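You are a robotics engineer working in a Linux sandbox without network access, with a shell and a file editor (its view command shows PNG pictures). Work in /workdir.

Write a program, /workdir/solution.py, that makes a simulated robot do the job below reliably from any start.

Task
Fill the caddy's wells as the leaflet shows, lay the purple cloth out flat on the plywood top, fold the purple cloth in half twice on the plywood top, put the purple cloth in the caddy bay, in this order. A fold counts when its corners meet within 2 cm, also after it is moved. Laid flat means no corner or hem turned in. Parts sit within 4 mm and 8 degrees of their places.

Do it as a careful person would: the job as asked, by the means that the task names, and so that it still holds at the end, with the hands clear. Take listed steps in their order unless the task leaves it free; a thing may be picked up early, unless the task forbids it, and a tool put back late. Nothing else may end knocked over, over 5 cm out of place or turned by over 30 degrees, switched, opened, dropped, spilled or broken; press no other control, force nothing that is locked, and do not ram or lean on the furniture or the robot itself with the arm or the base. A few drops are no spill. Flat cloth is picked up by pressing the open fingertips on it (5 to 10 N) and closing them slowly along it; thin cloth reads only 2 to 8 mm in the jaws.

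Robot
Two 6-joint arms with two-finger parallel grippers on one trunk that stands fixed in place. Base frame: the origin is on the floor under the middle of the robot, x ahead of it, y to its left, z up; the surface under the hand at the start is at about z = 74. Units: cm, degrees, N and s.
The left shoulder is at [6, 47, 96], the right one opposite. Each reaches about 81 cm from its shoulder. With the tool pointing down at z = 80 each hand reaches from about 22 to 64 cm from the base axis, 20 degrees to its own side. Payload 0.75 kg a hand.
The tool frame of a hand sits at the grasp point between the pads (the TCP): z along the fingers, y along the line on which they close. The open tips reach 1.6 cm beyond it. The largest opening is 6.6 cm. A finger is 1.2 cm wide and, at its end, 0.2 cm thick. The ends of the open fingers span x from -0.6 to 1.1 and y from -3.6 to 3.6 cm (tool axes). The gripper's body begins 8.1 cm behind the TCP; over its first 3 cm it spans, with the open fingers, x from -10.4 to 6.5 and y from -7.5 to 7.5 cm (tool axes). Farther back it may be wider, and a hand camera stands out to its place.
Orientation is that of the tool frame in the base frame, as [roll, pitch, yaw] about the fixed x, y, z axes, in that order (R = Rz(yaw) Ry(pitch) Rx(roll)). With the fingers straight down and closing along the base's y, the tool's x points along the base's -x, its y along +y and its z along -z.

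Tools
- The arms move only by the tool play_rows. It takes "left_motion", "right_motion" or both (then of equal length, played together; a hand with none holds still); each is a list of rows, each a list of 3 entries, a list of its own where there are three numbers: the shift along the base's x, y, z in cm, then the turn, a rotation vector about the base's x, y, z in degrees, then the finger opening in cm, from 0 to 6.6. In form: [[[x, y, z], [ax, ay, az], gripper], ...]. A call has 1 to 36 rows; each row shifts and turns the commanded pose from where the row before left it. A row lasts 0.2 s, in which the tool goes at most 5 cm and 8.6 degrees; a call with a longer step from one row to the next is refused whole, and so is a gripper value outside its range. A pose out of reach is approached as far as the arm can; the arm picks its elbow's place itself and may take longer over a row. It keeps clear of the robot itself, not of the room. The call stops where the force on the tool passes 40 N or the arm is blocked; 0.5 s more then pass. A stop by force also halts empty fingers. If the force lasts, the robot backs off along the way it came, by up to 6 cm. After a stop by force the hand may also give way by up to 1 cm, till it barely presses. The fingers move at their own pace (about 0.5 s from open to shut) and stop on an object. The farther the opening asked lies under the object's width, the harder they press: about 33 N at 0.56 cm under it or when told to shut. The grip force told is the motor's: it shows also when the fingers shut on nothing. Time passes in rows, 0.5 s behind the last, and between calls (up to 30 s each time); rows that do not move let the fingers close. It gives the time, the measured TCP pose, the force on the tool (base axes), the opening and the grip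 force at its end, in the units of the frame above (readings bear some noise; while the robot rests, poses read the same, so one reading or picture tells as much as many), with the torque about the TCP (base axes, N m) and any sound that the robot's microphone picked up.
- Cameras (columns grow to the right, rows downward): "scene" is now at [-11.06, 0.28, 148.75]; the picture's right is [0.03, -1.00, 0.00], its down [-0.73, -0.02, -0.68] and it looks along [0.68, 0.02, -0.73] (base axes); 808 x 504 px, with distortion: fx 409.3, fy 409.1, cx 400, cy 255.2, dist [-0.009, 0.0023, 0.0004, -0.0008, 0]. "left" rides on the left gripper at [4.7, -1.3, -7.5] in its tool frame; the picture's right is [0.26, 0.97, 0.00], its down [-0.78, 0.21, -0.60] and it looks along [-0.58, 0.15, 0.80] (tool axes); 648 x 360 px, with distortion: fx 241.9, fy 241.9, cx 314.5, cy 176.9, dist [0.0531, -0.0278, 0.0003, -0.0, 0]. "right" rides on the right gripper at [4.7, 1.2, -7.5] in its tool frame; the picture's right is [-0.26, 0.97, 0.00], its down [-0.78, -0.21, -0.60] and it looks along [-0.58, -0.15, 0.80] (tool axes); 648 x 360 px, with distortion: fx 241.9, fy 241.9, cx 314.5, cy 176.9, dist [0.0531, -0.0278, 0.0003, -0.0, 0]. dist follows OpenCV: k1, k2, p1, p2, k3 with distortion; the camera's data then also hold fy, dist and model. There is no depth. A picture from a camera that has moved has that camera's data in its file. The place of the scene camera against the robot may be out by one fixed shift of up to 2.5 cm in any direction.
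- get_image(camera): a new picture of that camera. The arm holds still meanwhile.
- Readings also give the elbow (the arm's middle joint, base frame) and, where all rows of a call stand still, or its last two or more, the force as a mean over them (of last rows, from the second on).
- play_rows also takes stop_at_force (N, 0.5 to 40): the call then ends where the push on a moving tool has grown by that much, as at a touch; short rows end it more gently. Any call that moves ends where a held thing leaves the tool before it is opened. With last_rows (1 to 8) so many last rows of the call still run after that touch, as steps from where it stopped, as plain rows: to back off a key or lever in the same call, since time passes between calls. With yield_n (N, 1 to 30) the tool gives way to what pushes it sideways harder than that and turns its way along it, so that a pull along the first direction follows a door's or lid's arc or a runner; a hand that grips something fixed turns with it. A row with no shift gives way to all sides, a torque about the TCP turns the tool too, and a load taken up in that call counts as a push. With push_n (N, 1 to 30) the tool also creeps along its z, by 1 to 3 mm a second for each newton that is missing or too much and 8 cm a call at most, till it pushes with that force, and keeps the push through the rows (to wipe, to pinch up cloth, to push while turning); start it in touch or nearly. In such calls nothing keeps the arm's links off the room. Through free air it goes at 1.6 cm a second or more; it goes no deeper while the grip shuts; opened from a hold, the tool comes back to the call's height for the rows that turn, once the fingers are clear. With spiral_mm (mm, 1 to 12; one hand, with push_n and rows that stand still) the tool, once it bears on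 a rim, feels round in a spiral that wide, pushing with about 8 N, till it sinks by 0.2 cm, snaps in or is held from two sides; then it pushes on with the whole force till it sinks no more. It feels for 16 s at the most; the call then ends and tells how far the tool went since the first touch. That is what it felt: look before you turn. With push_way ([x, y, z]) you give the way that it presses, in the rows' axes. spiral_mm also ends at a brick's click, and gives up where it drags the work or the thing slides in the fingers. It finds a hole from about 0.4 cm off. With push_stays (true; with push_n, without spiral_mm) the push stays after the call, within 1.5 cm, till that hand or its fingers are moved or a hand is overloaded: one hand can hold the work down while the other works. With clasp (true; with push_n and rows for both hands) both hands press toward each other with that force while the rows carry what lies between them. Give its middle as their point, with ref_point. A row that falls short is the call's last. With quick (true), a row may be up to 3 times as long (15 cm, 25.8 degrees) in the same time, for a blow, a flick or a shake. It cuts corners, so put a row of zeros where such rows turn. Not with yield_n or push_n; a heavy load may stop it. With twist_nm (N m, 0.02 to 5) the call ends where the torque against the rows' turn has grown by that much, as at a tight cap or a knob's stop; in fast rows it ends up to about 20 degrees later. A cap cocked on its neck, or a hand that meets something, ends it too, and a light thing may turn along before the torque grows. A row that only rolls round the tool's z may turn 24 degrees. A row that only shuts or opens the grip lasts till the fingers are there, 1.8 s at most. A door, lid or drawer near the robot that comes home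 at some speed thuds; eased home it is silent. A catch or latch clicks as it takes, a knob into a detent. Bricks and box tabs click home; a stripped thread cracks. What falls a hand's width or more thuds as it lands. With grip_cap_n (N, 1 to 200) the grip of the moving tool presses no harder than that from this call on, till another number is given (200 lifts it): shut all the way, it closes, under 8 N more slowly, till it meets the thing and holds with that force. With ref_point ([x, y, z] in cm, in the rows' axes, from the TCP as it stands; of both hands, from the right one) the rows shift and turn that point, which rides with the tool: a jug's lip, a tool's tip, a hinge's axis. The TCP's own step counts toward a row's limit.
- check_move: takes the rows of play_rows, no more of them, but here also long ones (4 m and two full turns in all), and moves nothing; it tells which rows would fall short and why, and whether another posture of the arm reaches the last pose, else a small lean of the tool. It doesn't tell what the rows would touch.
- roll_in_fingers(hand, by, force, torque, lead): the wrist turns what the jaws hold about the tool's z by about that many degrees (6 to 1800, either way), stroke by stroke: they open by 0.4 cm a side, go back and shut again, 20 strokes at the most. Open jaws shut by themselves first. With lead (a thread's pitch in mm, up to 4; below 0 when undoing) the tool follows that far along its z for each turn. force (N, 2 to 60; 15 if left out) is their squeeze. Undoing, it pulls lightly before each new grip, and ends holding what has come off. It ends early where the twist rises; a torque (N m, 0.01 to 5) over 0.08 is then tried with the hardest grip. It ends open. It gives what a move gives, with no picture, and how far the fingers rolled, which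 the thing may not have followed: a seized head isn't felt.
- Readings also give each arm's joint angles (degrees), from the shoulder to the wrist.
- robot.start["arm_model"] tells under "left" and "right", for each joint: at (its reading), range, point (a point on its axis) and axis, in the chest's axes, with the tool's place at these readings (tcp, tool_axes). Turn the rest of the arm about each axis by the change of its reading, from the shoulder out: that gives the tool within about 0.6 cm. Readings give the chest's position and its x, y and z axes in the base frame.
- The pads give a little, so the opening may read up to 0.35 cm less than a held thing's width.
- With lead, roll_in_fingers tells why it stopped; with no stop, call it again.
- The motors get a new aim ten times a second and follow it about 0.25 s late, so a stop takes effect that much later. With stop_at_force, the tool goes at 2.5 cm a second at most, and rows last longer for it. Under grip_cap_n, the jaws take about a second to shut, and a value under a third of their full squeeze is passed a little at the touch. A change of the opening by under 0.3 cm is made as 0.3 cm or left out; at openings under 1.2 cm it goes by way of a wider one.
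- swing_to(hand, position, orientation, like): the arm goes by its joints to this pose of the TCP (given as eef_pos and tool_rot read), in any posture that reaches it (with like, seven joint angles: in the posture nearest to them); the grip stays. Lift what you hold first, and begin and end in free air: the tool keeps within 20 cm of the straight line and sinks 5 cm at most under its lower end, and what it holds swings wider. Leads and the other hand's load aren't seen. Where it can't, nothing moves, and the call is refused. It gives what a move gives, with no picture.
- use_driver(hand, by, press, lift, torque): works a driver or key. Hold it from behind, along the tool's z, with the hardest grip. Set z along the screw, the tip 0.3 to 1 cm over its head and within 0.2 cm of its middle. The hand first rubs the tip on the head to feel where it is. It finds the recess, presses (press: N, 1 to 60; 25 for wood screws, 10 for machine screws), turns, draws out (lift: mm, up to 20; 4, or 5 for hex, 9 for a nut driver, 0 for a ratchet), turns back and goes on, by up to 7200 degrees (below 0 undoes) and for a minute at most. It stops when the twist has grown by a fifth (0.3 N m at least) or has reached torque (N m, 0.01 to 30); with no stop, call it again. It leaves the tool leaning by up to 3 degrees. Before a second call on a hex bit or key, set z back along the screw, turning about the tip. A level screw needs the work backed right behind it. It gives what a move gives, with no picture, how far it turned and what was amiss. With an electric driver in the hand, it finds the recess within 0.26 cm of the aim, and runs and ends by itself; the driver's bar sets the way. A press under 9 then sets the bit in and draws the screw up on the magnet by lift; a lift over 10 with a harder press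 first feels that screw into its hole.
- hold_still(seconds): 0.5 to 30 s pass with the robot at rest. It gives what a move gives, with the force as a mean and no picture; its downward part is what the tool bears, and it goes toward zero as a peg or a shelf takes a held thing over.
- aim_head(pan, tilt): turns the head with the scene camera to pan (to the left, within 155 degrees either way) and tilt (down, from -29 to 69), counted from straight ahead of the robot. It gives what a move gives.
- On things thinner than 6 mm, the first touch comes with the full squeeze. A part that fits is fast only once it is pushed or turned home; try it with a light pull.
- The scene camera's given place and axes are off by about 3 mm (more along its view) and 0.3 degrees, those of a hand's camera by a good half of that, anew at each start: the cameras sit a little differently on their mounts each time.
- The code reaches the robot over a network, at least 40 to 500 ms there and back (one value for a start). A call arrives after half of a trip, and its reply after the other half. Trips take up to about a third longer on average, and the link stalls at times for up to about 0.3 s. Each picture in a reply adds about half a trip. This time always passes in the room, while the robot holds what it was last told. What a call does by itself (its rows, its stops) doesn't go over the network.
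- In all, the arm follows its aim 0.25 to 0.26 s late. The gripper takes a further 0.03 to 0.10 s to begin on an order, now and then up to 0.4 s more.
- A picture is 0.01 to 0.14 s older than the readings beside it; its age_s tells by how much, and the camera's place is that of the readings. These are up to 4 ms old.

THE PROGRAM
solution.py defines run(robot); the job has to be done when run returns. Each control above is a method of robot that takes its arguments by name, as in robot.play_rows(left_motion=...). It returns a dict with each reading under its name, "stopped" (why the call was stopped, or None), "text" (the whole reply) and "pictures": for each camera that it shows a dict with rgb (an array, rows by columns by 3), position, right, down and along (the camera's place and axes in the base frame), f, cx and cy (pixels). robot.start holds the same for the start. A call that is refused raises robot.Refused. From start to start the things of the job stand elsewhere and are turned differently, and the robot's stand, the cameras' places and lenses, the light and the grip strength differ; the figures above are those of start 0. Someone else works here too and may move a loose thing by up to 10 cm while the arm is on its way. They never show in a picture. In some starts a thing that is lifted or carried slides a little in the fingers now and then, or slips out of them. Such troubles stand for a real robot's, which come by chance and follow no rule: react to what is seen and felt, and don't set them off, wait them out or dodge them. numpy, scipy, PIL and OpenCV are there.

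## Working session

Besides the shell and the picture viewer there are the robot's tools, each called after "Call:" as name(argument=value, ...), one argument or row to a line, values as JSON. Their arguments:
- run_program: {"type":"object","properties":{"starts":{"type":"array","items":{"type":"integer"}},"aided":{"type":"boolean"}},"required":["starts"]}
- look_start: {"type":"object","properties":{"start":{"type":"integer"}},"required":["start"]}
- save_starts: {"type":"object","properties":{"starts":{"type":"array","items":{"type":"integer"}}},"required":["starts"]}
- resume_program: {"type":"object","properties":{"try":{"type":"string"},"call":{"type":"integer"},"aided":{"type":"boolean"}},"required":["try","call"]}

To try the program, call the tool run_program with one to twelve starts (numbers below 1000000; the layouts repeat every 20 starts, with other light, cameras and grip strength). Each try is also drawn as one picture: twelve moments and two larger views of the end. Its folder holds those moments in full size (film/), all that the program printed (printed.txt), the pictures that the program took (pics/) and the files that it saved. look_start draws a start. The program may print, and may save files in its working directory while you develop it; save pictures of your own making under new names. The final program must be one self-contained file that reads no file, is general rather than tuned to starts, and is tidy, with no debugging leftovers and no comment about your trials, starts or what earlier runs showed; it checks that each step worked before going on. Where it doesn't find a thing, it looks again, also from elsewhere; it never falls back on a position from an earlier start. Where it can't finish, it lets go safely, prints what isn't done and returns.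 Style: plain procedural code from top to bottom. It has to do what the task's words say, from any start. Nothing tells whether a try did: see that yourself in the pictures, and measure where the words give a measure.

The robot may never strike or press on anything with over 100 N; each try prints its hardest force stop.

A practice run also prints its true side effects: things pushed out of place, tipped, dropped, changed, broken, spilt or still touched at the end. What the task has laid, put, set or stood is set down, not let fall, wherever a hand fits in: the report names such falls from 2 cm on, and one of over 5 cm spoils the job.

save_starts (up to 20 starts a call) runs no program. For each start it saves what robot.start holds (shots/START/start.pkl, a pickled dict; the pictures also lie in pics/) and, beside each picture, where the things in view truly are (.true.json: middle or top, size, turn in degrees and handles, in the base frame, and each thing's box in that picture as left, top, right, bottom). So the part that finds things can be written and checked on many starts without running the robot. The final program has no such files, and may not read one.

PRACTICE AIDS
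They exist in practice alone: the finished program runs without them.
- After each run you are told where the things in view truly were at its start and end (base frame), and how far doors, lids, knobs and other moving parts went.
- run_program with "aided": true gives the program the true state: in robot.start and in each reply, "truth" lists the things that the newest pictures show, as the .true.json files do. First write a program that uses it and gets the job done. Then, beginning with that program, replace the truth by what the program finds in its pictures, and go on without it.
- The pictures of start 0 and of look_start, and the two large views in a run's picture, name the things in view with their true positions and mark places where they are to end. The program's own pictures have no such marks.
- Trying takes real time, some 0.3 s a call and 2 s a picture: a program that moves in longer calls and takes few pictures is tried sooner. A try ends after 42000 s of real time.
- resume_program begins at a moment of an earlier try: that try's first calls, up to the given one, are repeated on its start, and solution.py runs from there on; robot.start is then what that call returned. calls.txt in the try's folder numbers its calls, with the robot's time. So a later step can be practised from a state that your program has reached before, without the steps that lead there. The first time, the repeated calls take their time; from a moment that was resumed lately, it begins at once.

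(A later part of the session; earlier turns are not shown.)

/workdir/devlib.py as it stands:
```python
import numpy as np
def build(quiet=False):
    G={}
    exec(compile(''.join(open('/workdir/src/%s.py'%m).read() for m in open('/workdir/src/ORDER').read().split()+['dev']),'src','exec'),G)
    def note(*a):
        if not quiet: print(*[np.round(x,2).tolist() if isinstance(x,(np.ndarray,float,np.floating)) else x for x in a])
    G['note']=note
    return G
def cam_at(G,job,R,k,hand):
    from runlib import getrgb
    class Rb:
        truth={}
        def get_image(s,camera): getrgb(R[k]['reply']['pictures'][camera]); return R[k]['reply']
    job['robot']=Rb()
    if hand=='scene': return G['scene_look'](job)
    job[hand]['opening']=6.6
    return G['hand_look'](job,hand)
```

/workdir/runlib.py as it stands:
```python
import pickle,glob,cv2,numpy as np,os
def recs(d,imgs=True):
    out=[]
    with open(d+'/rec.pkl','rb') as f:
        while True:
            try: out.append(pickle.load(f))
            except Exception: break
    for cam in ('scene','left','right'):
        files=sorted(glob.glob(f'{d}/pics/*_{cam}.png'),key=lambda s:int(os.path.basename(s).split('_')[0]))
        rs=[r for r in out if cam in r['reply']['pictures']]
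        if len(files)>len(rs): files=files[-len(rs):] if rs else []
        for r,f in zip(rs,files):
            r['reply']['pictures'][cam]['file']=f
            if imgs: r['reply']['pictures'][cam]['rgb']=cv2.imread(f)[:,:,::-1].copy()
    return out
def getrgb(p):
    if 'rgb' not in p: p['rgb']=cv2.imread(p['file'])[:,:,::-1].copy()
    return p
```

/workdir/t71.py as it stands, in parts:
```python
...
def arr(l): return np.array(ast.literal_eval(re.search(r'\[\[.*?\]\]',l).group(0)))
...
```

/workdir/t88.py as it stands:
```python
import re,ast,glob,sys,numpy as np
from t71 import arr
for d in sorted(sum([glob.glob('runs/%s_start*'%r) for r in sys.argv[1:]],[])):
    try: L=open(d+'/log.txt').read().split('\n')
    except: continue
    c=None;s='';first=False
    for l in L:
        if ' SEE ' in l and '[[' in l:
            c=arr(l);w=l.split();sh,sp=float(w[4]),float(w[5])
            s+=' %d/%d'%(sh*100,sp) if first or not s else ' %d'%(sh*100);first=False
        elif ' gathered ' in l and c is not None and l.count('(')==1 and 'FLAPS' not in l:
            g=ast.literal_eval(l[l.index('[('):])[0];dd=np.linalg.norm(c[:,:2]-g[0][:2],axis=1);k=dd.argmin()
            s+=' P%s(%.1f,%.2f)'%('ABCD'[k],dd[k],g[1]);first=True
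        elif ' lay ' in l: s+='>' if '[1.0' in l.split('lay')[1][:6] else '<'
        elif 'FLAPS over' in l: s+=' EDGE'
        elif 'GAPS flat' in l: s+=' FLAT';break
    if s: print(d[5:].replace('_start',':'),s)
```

View /workdir/tmp/a.png

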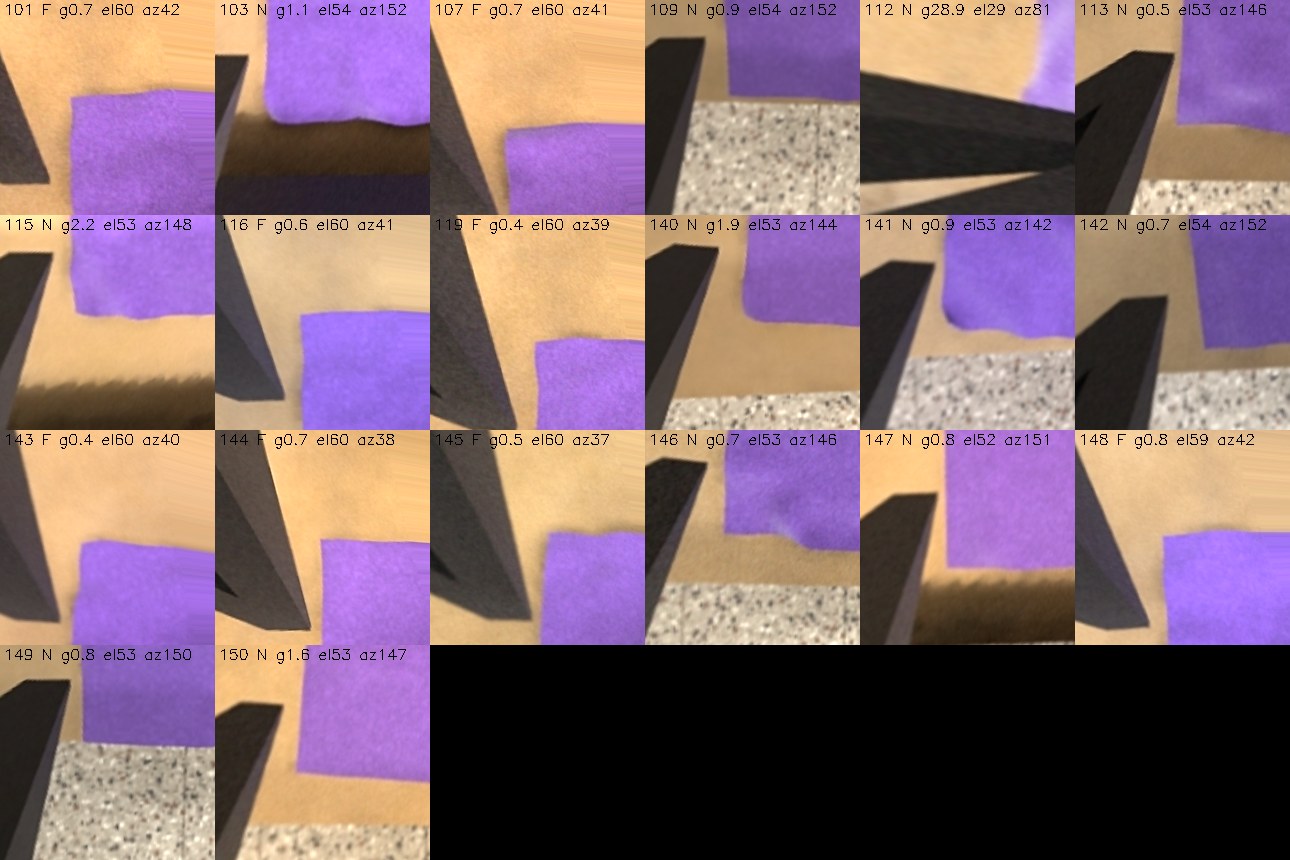

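```bash
cd /workdir && cat > t100.py <<'E'
# roundness of the corners in the hem views
import re,ast,glob,sys,numpy as np,cv2
from t71 import arr,defects
from runlib import *
import devlib
G=devlib.build(True)
def angles(o,p):
    out=[];near=np.linalg.norm(o-p,axis=1)<2.5
    for span in (4,6,9):
        a,b=np.roll(o,-span,0)-o,np.roll(o,span,0)-o
        ang=np.degrees(np.arctan2(a[:,0]*b[:,1]-a[:,1]*b[:,0],np.sum(a*b,1)))%360
        out.append(ang[near].min() if near.any() else np.nan)
    return out
rows=[]
for d in sorted(sum([glob.glob('runs/%s_start*'%r) for r in sys.argv[1:]],[])):
    L=open(d+'/log.txt').read().split('\n');K={};R=recs(d,False)
    for i,l in enumerate(L):
        if 'GAPS flat' in l: c0=arr(l);m=c0.mean(0);K={}
        elif '] hem ' in l: K[l.split()[4]]=int(l[1:].split()[0])
        elif 'GAPS fold1' in l and len(K)==2:
            c=arr(l)
            for h,k in K.items():
                cam=G['camera_of'](getrgb(R[k]['reply']['pictures'][h]));o=G['outline_of'](cam,74.2)
                T=[t for t in R[k]['reply']['truth'] if t['name']=='purple cloth'][0]
                for j in range(4):
                    if (c0[j,1]>m[1])==(h=='left'):
                        p=np.array(T['own_corners'][j]);q=o[np.argmax((o-m[:2])@(p[:2]-m[:2]))];v=p-cam['pos'];out=p[:2]-m[:2]
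                        gap=np.sort(np.linalg.norm(c-c[j],axis=1))[1]
                        rows.append((('N' if c0[j,0]<m[0] else 'F')+h[0].upper(),angles(o,q),d[-3:],'ABCD'[j],gap,p[2]-74.1,np.degrees(np.arctan2(-v[2],np.hypot(*v[:2]))),G['wrap'](G['heading'](v)-G['heading'](out))))
for pos in ('NL','NR','FL','FR'):
    print(pos,' | '.join('%s%s %.0f %.0f %.0f g%.1f z%.1f'%(r[2],r[3],*r[1],r[4],r[5]) for r in sorted([r for r in rows if r[0]==pos],key=lambda r:-np.nan_to_num(r[1][1]))))
    print('   el',np.percentile([r[6] for r in rows if r[0]==pos],[10,50,90]).round(),'az',np.percentile([r[7] for r in rows if r[0]==pos],[10,50,90]).round())
E
python3 t100.py 041 044
```

```text
NL 103B 138 131 115 g1.1 z0.0 | 141D 140 129 115 g0.9 z1.0 | 140B 129 120 108 g1.9 z0.0 | 115D 122 116 111 g2.2 z0.0 | 116C 117 113 105 g0.6 z0.0 | 141C 106 106 101 g1.0 z0.3 | 142B 105 103 102 g0.7 z0.0 | 141B 108 103 98 g0.5 z0.0 | 144A 106 102 99 g0.7 z0.0 | 109B 104 102 99 g0.9 z0.0 | 101A 105 102 99 g0.7 z0.0 | 148C 104 100 97 g0.8 z0.0 | 149B 102 100 97 g0.8 z0.0 | 119A 104 99 95 g0.4 z0.0 | 143A 105 99 94 g0.4 z0.0 | 150B 100 99 94 g1.6 z0.2 | 147B 101 98 97 g0.8 z0.0 | 146D 104 97 92 g0.7 z0.2 | 113B 97 93 90 g0.5 z0.0 | 107A 96 93 92 g0.7 z0.0 | 112D 98 92 89 g28.9 z0.1 | 145A 91 88 86 g0.5 z0.8
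   el [52. 53. 54.] az [12. 15. 18.]
NR 107B 129 131 128 g2.3 z0.2 | 109C 122 122 120 g0.7 z0.0 | 148D 121 122 122 g0.4 z0.0 | 142C 113 112 112 g1.3 z0.2 | 141C 112 111 110 g0.3 z-0.5 | 149C 111 110 110 g0.8 z0.0 | 146C 110 110 101 g0.3 z0.0 | 112C 111 108 106 g29.3 z0.0 | 113C 112 108 107 g0.5 z0.0 | 141D 107 107 105 g0.6 z-0.1 | 141A 105 106 107 g1.5 z0.2 | 143D 116 106 97 g1.2 z0.0 | 144B 111 106 101 g0.9 z0.1 | 115C 106 102 98 g0.5 z0.0 | 103C 107 98 99 g1.0 z0.0 | 150C 108 97 96 g0.3 z0.0 | 116B 102 96 93 g0.5 z0.0 | 147C 102 96 92 g0.5 z0.0 | 140C 100 95 98 g0.3 z0.0 | 145B 102 95 92 g2.5 z0.0 | 101D 100 94 95 g0.4 z0.0 | 119D 97 93 91 g0.5 z0.0
   el [54. 59. 65.] az [-95. -85. -67.]
FL 112A 130 135 132 g28.9 z0.0 | 143B 121 111 101 g0.4 z0.0 | 107D 117 110 103 g0.7 z0.0 | 119B 112 106 99 g0.4 z0.0 | 145D 109 103 99 g0.5 z0.2 | 146A 107 102 100 g0.7 z0.0 | 147A 106 101 96 g0.8 z0.0 | 116D 104 100 95 g0.6 z0.1 | 148B 103 100 100 g0.8 z0.0 | 101B 97 99 99 g0.7 z0.0 | 109A 102 98 96 g0.9 z0.0 | 115A 101 98 93 g2.2 z0.0 | 113A 97 96 94 g0.5 z0.2 | 140A 102 95 94 g1.9 z0.0 | 141A 93 94 94 g0.9 z0.0 | 141C 95 93 92 g0.5 z0.0 | 144D 96 91 89 g0.7 z0.0 | 141B 90 90 85 g1.0 z0.6 | 103A 94 88 87 g1.1 z1.4 | 149A 90 86 87 g0.8 z0.5 | 150A 81 81 83 g1.6 z1.2 | 142A 83 79 79 g0.7 z0.6
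   el [58. 59. 60.] az [-9. -6. -1.]
FR 109D 130 122 103 g0.7 z0.1 | 142D 126 120 111 g1.3 z1.0 | 115B 116 114 111 g0.5 z0.0 | 140D 120 113 103 g0.3 z0.0 | 141A 119 111 101 g0.6 z0.0 | 116A 114 111 106 g0.5 z0.0 | 147D 112 108 100 g0.5 z0.2 | 101C 108 106 103 g0.4 z0.0 | 141B 112 105 100 g0.3 z0.0 | 103D 109 103 99 g1.0 z0.1 | 145C 105 103 104 g2.5 z0.0 | 150D 109 101 94 g0.3 z0.1 | 149D 112 101 95 g0.8 z0.4 | 107C 110 100 94 g2.3 z0.4 | 112B 99 98 97 g28.9 z0.1 | 148A 104 98 94 g0.4 z0.0 | 119C 103 97 94 g0.5 z0.0 | 141D 88 94 96 g1.5 z1.1 | 143C 99 93 94 g1.2 z0.0 | 144C 96 92 90 g0.9 z0.4 | 146B 95 90 91 g0.3 z0.0 | 113D 88 86 88 g0.5 z0.3
   el [42. 49. 55.] az [62. 71. 78.]
```

```bash
cd /workdir && for d in runs/041_* runs/044_*; do grep -B8 "] grip " $d/log.txt | grep -E "easiest" | tail -1 | awk -v d=$d '{printf "%s:%s%s ", substr(d,15), $7,$8}'; done; echo; for s in 147 144 142; do grep -E "GAPS (shoved|bay)|FLAPS (open|shut|hung 3|landed 3|laid 3)" runs/044_start$s/log.txt | tail -7 | cut -c1-200 | sed -e 's/^\[[0-9 ]*\] //' -e 's/left tip//' ; done; grep -n "def play_together" -A42 src/motion.py | head -70
```

```text
101:65,0) 103:55,-10) 107:60,0) 109:60,0) 113:75,0) 115:75,0) 116:60,0) 119:60,0) 140:75,0) 141:70,0) 142:50,0) 143:60,0) 144:65,0) 145:60,0) 146:75,10) 147:60,0) 148:60,0) 149:60,0) 150:70,0) 
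GAPS shoved [0.8, 0.2, 1.5, 1.3, 1.5, 1.4] [[27.7, 74.4, 73.0], [28.3, 74.3, 73.5], [28.0, 73.0, 73.4], [27.8, 73.0, 73.5]] top 76.3
FLAPS open  [33.8, 70.8, 74.7] hold 6.01 A[-6.0, 3.6, -1.1] B[-5.4, 3.5, -0.6] C[-5.7, 2.2, -0.7] D[-5.9, 2.2, -0.6] top 76.3
FLAPS shut  [34.0, 72.2, 74.9] hold 0.36 A[-5.8, 3.2, 0.2] B[-5.4, 2.9, 0.9] C[-5.6, 1.8, -0.1] D[-5.8, 1.8, 0.0] top 76.6
FLAPS hung 3  [28.0, -10.9, 91.9] hold 0.34 A[-3.9, 4.8, 18.9] B[-5.4, 2.0, 20.1] C[-2.6, 4.7, 17.5] D[-4.1, 3.9, 17.9] top 94.9
FLAPS landed 3  [28.0, -5.7, 84.5] hold 0.34 A[-4.0, 4.6, 11.7] B[-5.3, 2.1, 12.9] C[-2.9, 4.5, 10.6] D[-4.3, 3.7, 10.6] top 87.6
FLAPS laid 3  [28.3, 1.2, 76.2] hold 0.34 A[-5.0, 4.1, 1.9] B[-4.9, 3.4, 2.7] C[-3.8, 3.8, 1.2] D[-4.0, 3.6, 1.4] top 78.6
GAPS bay [0.7, 0.3, 0.7, 0.8, 0.9, 0.5] [[22.7, 5.5, 74.8], [22.9, 4.9, 75.0], [23.5, 5.1, 74.5], [23.2, 5.1, 74.6]] top 76.9
GAPS shoved [1.3, 1.0, 0.5, 0.8, 0.7, 1.6] [[28.7, 70.2, 74.7], [29.0, 69.1, 74.1], [28.5, 69.6, 74.4], [28.6, 70.6, 74.5]] top 75.9
FLAPS open  [34.2, 67.6, 74.8] hold 6.0 A[-5.4, 2.8, 0.6] B[-5.1, 1.7, 0.0] C[-5.6, 2.2, 0.3] D[-5.5, 3.2, 0.4] top 75.9
FLAPS shut  [34.3, 68.9, 74.6] hold 0.39 A[-5.2, 2.0, 1.0] B[-5.1, 0.8, 0.0] C[-5.6, 1.3, 0.4] D[-5.3, 2.3, 0.8] top 76.1
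FLAPS hung 3  [38.4, -13.1, 92.4] hold 0.37 A[-5.0, 0.7, 20.1] B[-4.7, 1.4, 17.8] C[-5.3, 0.7, 19.1] D[-5.2, 1.0, 20.2] top 94.4
FLAPS landed 3  [38.6, -8.1, 85.3] hold 0.37 A[-5.0, 0.5, 12.8] B[-3.7, 2.7, 10.6] C[-5.2, 1.0, 11.9] D[-5.2, 1.1, 12.9] top 87.1
FLAPS laid 3  [38.5, -1.1, 76.2] hold 0.37 A[-4.9, 1.7, 2.9] B[-4.5, 1.5, 0.9] C[-5.1, 1.8, 1.9] D[-5.1, 2.1, 2.9] top 77.8
GAPS bay [1.0, 0.5, 0.5, 0.8, 0.3, 1.3] [[33.1, 0.9, 75.2], [33.5, 0.3, 74.5], [33.1, 0.9, 74.9], [33.1, 1.4, 75.1]] top 76.1
GAPS shoved [0.9, 1.3, 1.0, 0.9, 1.0, 0.7] [[27.6, 75.4, 74.5], [28.1, 74.7, 74.6], [28.1, 75.0, 73.7], [27.5, 74.4, 74.7]] top 76.3
FLAPS open  [33.6, 71.6, 74.4] hold 6.0 A[-5.9, 3.9, 0.4] B[-5.4, 3.1, 0.5] C[-5.4, 3.3, -0.4] D[-6.0, 2.9, 0.6] top 76.3
FLAPS shut  [33.8, 73.5, 74.7] hold 0.38 A[-5.6, 2.8, 1.5] B[-5.5, 1.4, 2.2] C[-5.2, 2.4, 0.6] D[-5.9, 1.8, 1.1] top 76.6
FLAPS hung 3  [33.5, -9.4, 92.1] hold 0.38 A[-5.8, 0.9, 20.8] B[-5.4, 0.3, 20.3] C[-4.4, 3.0, 19.8] D[-5.6, 1.7, 18.9] top 94.9
FLAPS landed 3  [33.8, -4.3, 85.0] hold 0.38 A[-5.7, 1.4, 13.5] B[-5.4, 0.6, 13.1] C[-4.4, 3.1, 12.2] D[-5.4, 2.2, 11.4] top 87.7
FLAPS laid 3  [33.8, 2.6, 76.1] hold 0.38 A[-5.5, 2.7, 3.6] B[-5.5, 1.3, 3.9] C[-4.5, 3.3, 1.9] D[-5.2, 2.4, 2.1] top 78.4
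GAPS bay [0.8, 1.2, 0.4, 1.5, 1.3, 0.5] [[28.0, 6.1, 75.3], [28.3, 5.4, 75.4], [29.0, 6.4, 74.6], [28.1, 5.8, 75.1]] top 76.9
85:def play_together(job, motions, **options):
86-    """Play rows on one or both hands and keep track of where they are aimed. Gives why it stopped early, or None."""
87-    moving = any(np.any(shift) or np.any(turn) for rows in motions.values() for shift, turn, _ in rows)
88-    sent = {hand: led_rows(job[hand], hand, rows, moving) for hand, rows in motions.items()}
89-    for first in range(0, len(next(iter(sent.values()))), 36):
90-        chunks = {hand: steps[first:first + 36] for hand, steps in sent.items()}
91-        reply = job["robot"].play_rows(**options, **{hand + "_motion": [row for row, _ in steps] for hand, steps in chunks.items()})
92-        take_readings(job, reply)
93-        job["text"] = reply["text"]  # DEV
94-        stopped = reply["stopped"] or ("out of reach" if "out of reach" in reply["text"] else None)
95-        for hand, steps in chunks.items():
96-            arm = job[hand]
97-            arm.update(steps[-1][1])
98-            if "push_n" in options:
99-                arm["aim"] = (at_height(arm["aim"][0], arm["read"][0][2]), arm["aim"][1])
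100-            if stopped or np.linalg.norm(arm["aim"][0] - arm["read"][0]) > 6.0:
101-                if not stopped: note("ASTRAY", hand, arm["aim"][0], arm["read"][0])  # DEV
102-                forget_command(job, hand)
103-        if stopped:
104-            note("STOPPED", list(motions), stopped[:90], [(tool_pose(job, h)[0].round(1), job[h]["force"]) for h in motions])
105-            return stopped
106-    return None
107-
108-
109-def play(job, hand, rows, **options):
110-    return play_together(job, {hand: rows}, **options)
111-
112-
113-def still_rows(grip, count):
114-    return [(np.zeros(3), np.zeros(3), grip)] * count
115-
116-
117-def leg_poses(hand, start_q, goal_q, count):
118-    """Poses along a straight line of the TCP, the tool turning as the joints would, kept within the arm's reach."""
119-    start, goal = forward(hand, start_q)[0], forward(hand, goal_q)[0]
120-    poses = []
121-    for share in np.arange(1, count + 1) / count:
122-        rot = forward(hand, start_q + (goal_q - start_q) * share)[1]
123-        pos = start + (goal - start) * share
124-        wrist = pos - rot[:, 2] * HAND_LENGTH - SHOULDER[hand]
125-        poses.append((pos - unit(wrist) * max(0.0, np.linalg.norm(wrist) - LONGEST_REACH), rot))
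126-    return poses
127-
```

```bash
cd /workdir && for d in runs/03[0-9]_* runs/04[14]_*; do awk -v d=$d '/] SEE/{s=$5} /] tuck/{w=$(NF-3)} /FLAPS over/{printf "%s:%s/%s ", substr(d,15), s, w}' $d/log.txt 2>/dev/null; done; echo; python3 t88.py 044 2>&1 | cut -c1-330 | head -14
```

```text
1:0.91/6.61 16:0.91/6.98 2:0.88/2.69 2:0.97/1.91 2:0.97/1.77 2:0.97/1.79 2:0.98/1.44 2:0.98/1.53 42:0.86/4.33 42:0.98/1.95 43:0.82/8.19 43:0.93/4.24 45:0.94/5.12 45:0.97/3.08 51:0.97/2.45 54:0.94/2.66 59:0.95/5.47 61:0.93/5.36 62:0.98/0.95 66:0.86/6.15 72:0.93/2.26 82:0.83/5.4 85:0.89/8.1 91:0.92/4.19 92:0.83/7.7 92:0.87/4.49 94:0.97/1.74 96:0.97/0.92 101:0.88/6.38 103:0.96/0.0 103:0.95/0.0 103:0.96/0.0 103:0.94/0.0 115:0.92/5.14 116:0.82/5.17 119:0.83/6.19 140:0.98/0.0 141:0.99/0.0 142:0.97/0.0 143:0.97/0.0 145:0.87/7.64 145:0.97/0.0 148:0.9/4.46 148:0.99/0.0 151:0.75/12.58 
044:140  28/28 PD(2.6,0.22)> 55/37 52 55 84 95 98 98 EDGE 93 97 98 FLAT
044:141  21/22 PD(5.8,0.85)> 39/34 PB(3.1,0.27)< 42/31 PD(2.2,0.18)> 52/38 76 98 99 99 99 99 99 EDGE 92 98 98 99 FLAT
044:142  21/25 PD(1.0,0.83)< 43/32 PB(2.3,0.26)> 61/38 56 77 77 82 82 83 90 87 97 97 98 95 97 97 98 97 97 91 97 EDGE 77 69 79 69 69 PA(2.8,0.26)> 50/40 93 90 95 97 94 97 98 97 FLAT
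044:143  19/25 PD(1.5,0.86)> 33/34 PB(3.2,0.42)< 40/37 49 89 97 97 97 EDGE 98 95 98 98 96 FLAT
044:144  21/21 PD(2.7,0.26)> 36/39 41 95 96 98 94 FLAT
044:145  21/23 PD(3.2,0.32)> 44/34 PB(3.1,0.23)< 52/40 59 85 81 83 87 EDGE 95 94 97 94 96 96 95 98 98 97 97 EDGE 92 97 98 96 92 FLAT
044:146  21/24 PD(4.2,0.39)< 45/35 PB(2.5,0.28)> 54/38 69 82 87 90 92 90 92 98 98 97 97 FLAT
044:147  20/21 PD(3.8,0.88)> 65/40 87 97 99 90 94 FLAT
044:148  20/24 PD(2.8,1.09)< 49/34 PB(2.2,0.22)> 54/38 63 78 81 83 83 86 86 85 84 89 88 87 90 EDGE 97 98 99 EDGE 99 98 97 FLAT
044:149  22/24 PD(2.8,0.20)> 51/39 82 81 81 81 90 97 98 98 FLAT
044:150  27/22 PD(2.3,0.26)> 47/38 51 74 74 76 82 91 99 98 FLAT
044:151  25/22 PD(1.4,0.64)< 35/33 PB(2.4,0.20)> 46/32 PD(3.7,0.24)< 37/31 37 44 54 54 56 54 PD(3.5,0.00) PD(4.1,0.80)> 35/26 PB(1.5,0.00) PB(2.3,0.74)< 33/29 PD(2.7,0.24)> 51/40 60 88 91 93 94 91 89 80 87 76 75 EDGE
```

```bash
cd /workdir && python3 - <<'E'
import glob,re,ast,numpy as np
from t71 import arr
out=[]
for d in sorted(glob.glob('runs/03[5-7]_*')+glob.glob('runs/04[14]_*')):
    L=open(d+'/log.txt').read().split('\n');g=None
    for l in L:
        if 'GAPS fold1' in l:
            c=arr(l);g=max(np.sort(np.linalg.norm(c-p,axis=1))[1] for p in c);s=None
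        elif g is not None and 'STRIP' in l and 'array' in l: s=[float(x) for x in re.findall(r'-?\d+\.\d*',l.split('array')[-1])]
        elif g is not None and 'measures [' in l:
            out.append((g,d[5:].replace('_start',':'),ast.literal_eval(l[l.index('measures')+9:]),s));g=None
print(' | '.join('%s g%.1f %.1f %.1f (%s)'%(b[4:],a,*m,s and '%.1f'%s[0]) for a,b,m,s in sorted(out)))
E
```

```text
119 g0.5 14.9 30.1 (15.1) | 113 g0.5 14.8 30.1 (15.2) | 66 g0.6 15.0 30.1 (15.1) | 116 g0.6 15.0 30.1 (15.1) | 64 g0.7 14.7 29.9 (15.4) | 146 g0.7 15.1 30.2 (15.1) | 101 g0.7 14.8 30.4 (15.0) | 148 g0.8 15.0 30.0 (15.2) | 147 g0.8 14.9 30.1 (15.3) | 149 g0.8 14.9 30.4 (14.7) | 141 g0.9 15.8 30.2 (15.1) | 144 g0.9 14.8 30.1 (15.2) | 109 g0.9 14.7 30.1 (15.3) | 141 g1.0 15.1 30.1 (15.1) | 103 g1.1 14.8 30.4 (15.4) | 143 g1.2 14.9 30.0 (15.4) | 142 g1.3 14.7 30.2 (15.4) | 141 g1.5 15.7 30.2 (15.3) | 150 g1.6 15.2 30.0 (15.1) | 62 g1.7 15.2 30.3 (15.3) | 140 g1.9 15.4 30.2 (15.3) | 115 g2.2 15.2 30.2 (15.2) | 107 g2.3 15.1 29.9 (15.3) | 145 g2.5 14.9 30.1 (15.5) | 61 g3.3 15.2 29.9 (15.2) | 72 g3.7 15.3 30.3 (15.1)
```

```bash
cd /workdir && cat src/ORDER && wc -l src/*.py && cat mk.sh && cat exp_k8.py && cat src/main.py
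```

```text
base camera colours caddy items room partsee motion calib grasp fill clothsee touch flatten fold packet main
   190 src/base.py
   159 src/caddy.py
    76 src/calib.py
   139 src/camera.py
   140 src/clothsee.py
    47 src/colours.py
   146 src/dev.py
   377 src/fill.py
   386 src/flatten.py
    97 src/fold.py
   140 src/grasp.py
   127 src/items.py
    73 src/main.py
   283 src/motion.py
   239 src/packet.py
   216 src/partsee.py
   151 src/room.py
   160 src/touch.py
  3146 total
#!/bin/sh
# mk.sh exp.py : dev build
cd /workdir
cat $(for m in $(cat src/ORDER); do echo src/$m.py; done) src/dev.py "$@" > solution.py && python3 -m py_compile solution.py && wc -l solution.py


DEV_LIMIT = 1400


def _variant(job):
    note('LAYOUT', _layout(job))
    return dict(skip=False, across=2.5 if _layout(job) % 2 else 1.8)


# ------------------------------------------------------------ the whole job


def measures(box, least, most):
    note("measures", box and box[2])
    return box is not None and np.all(box[2] > least) and np.all(box[2] < most)


def fold_twice(job, middle, yaw):
    """Fold the flat cloth in half and, if its layers have come out even, once more. Gives its box then, or None."""
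    _gaps(job, "flat")  # DEV
    strip = box_on_top(job) if fold_once(job, middle, yaw) else None
    _gaps(job, "fold1")  # DEV
    if strip: note('STRIP', box_from_above(job, strip)[0])  # DEV
    box = fold_again(job, strip) if measures(strip, (13.3, 28.3), (15.7, 30.9)) else None
    box = box and measured_box(job, box)[0]
    _gaps(job, "fold2")  # DEV
    return box


def fold_and_stow(job):
    """Lay the cloth flat, fold it and put it in the bay, beginning anew where a step goes wrong. Gives what isn't done."""
    undone, box = "the cloth is not laid flat, folded and put in the bay", None
    for _ in range(6):
        park(job, "left")
        track_caddy(job, scene_look(job))
        quarters = 0
        if not measures(box, 12.5, 17.5):
            flat = lay_flat(job, folding_place(job))
            note("FLAT", flat)
            if flat is None:
                break
            undone, box, quarters = "the cloth is not folded and put in the bay", fold_twice(job, *flat), 2
        if measures(box, 12.5, 17.5):
            if put_in_bay(job, box, quarters):
                if not settle_in_bay(job, box[2]):
                    return "the folded cloth doesn't lie well in the bay"
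                return None if measures(box, 13.3, 16.3) else "the corners of the cloth in the bay may not meet"
            undone, box = "the folded cloth is not in the bay", box_on_top(job)
    return undone


def do_job(job):
    """Gives what isn't done, or None."""
    move_together(job, {hand: [(PARK[hand], tool_rot(0))] for hand in HANDS}, step=4.8, turn=8)
    if not find_caddy(job):
        return "nothing is done, for the caddy wasn't found"
    if job["robot"].truth: _shift(job)  # DEV
    for hand in HANDS:
        if not any(calibrate(job, hand) for _ in range(2)):
            return f"nothing is done, for the {hand} hand couldn't see the caddy"
        park(job, hand)
    if job["v"]["skip"]: job["seated"] = set(PARTS)  # DEV
    if not fill_wells(job):
        return "the cloth is untouched, and these parts are not in their wells: " + ", ".join(sorted(set(PARTS) - job["seated"]))
    park(job, "right")
    return fold_and_stow(job)


def run(robot):
    robot = _Spy(robot)  # DEV
    job = new_job(robot)
    job["v"] = _variant(job)  # DEV
    try:
        undone = do_job(job)
        for hand in HANDS:
            park(job, hand)
    except robot.Refused as refusal:
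        undone = f"the job was broken off, for a move was refused ({refusal})"
    print("Not done: " + undone if undone else "Done.")
    note("END", undone); _gaps(job, "end")
```

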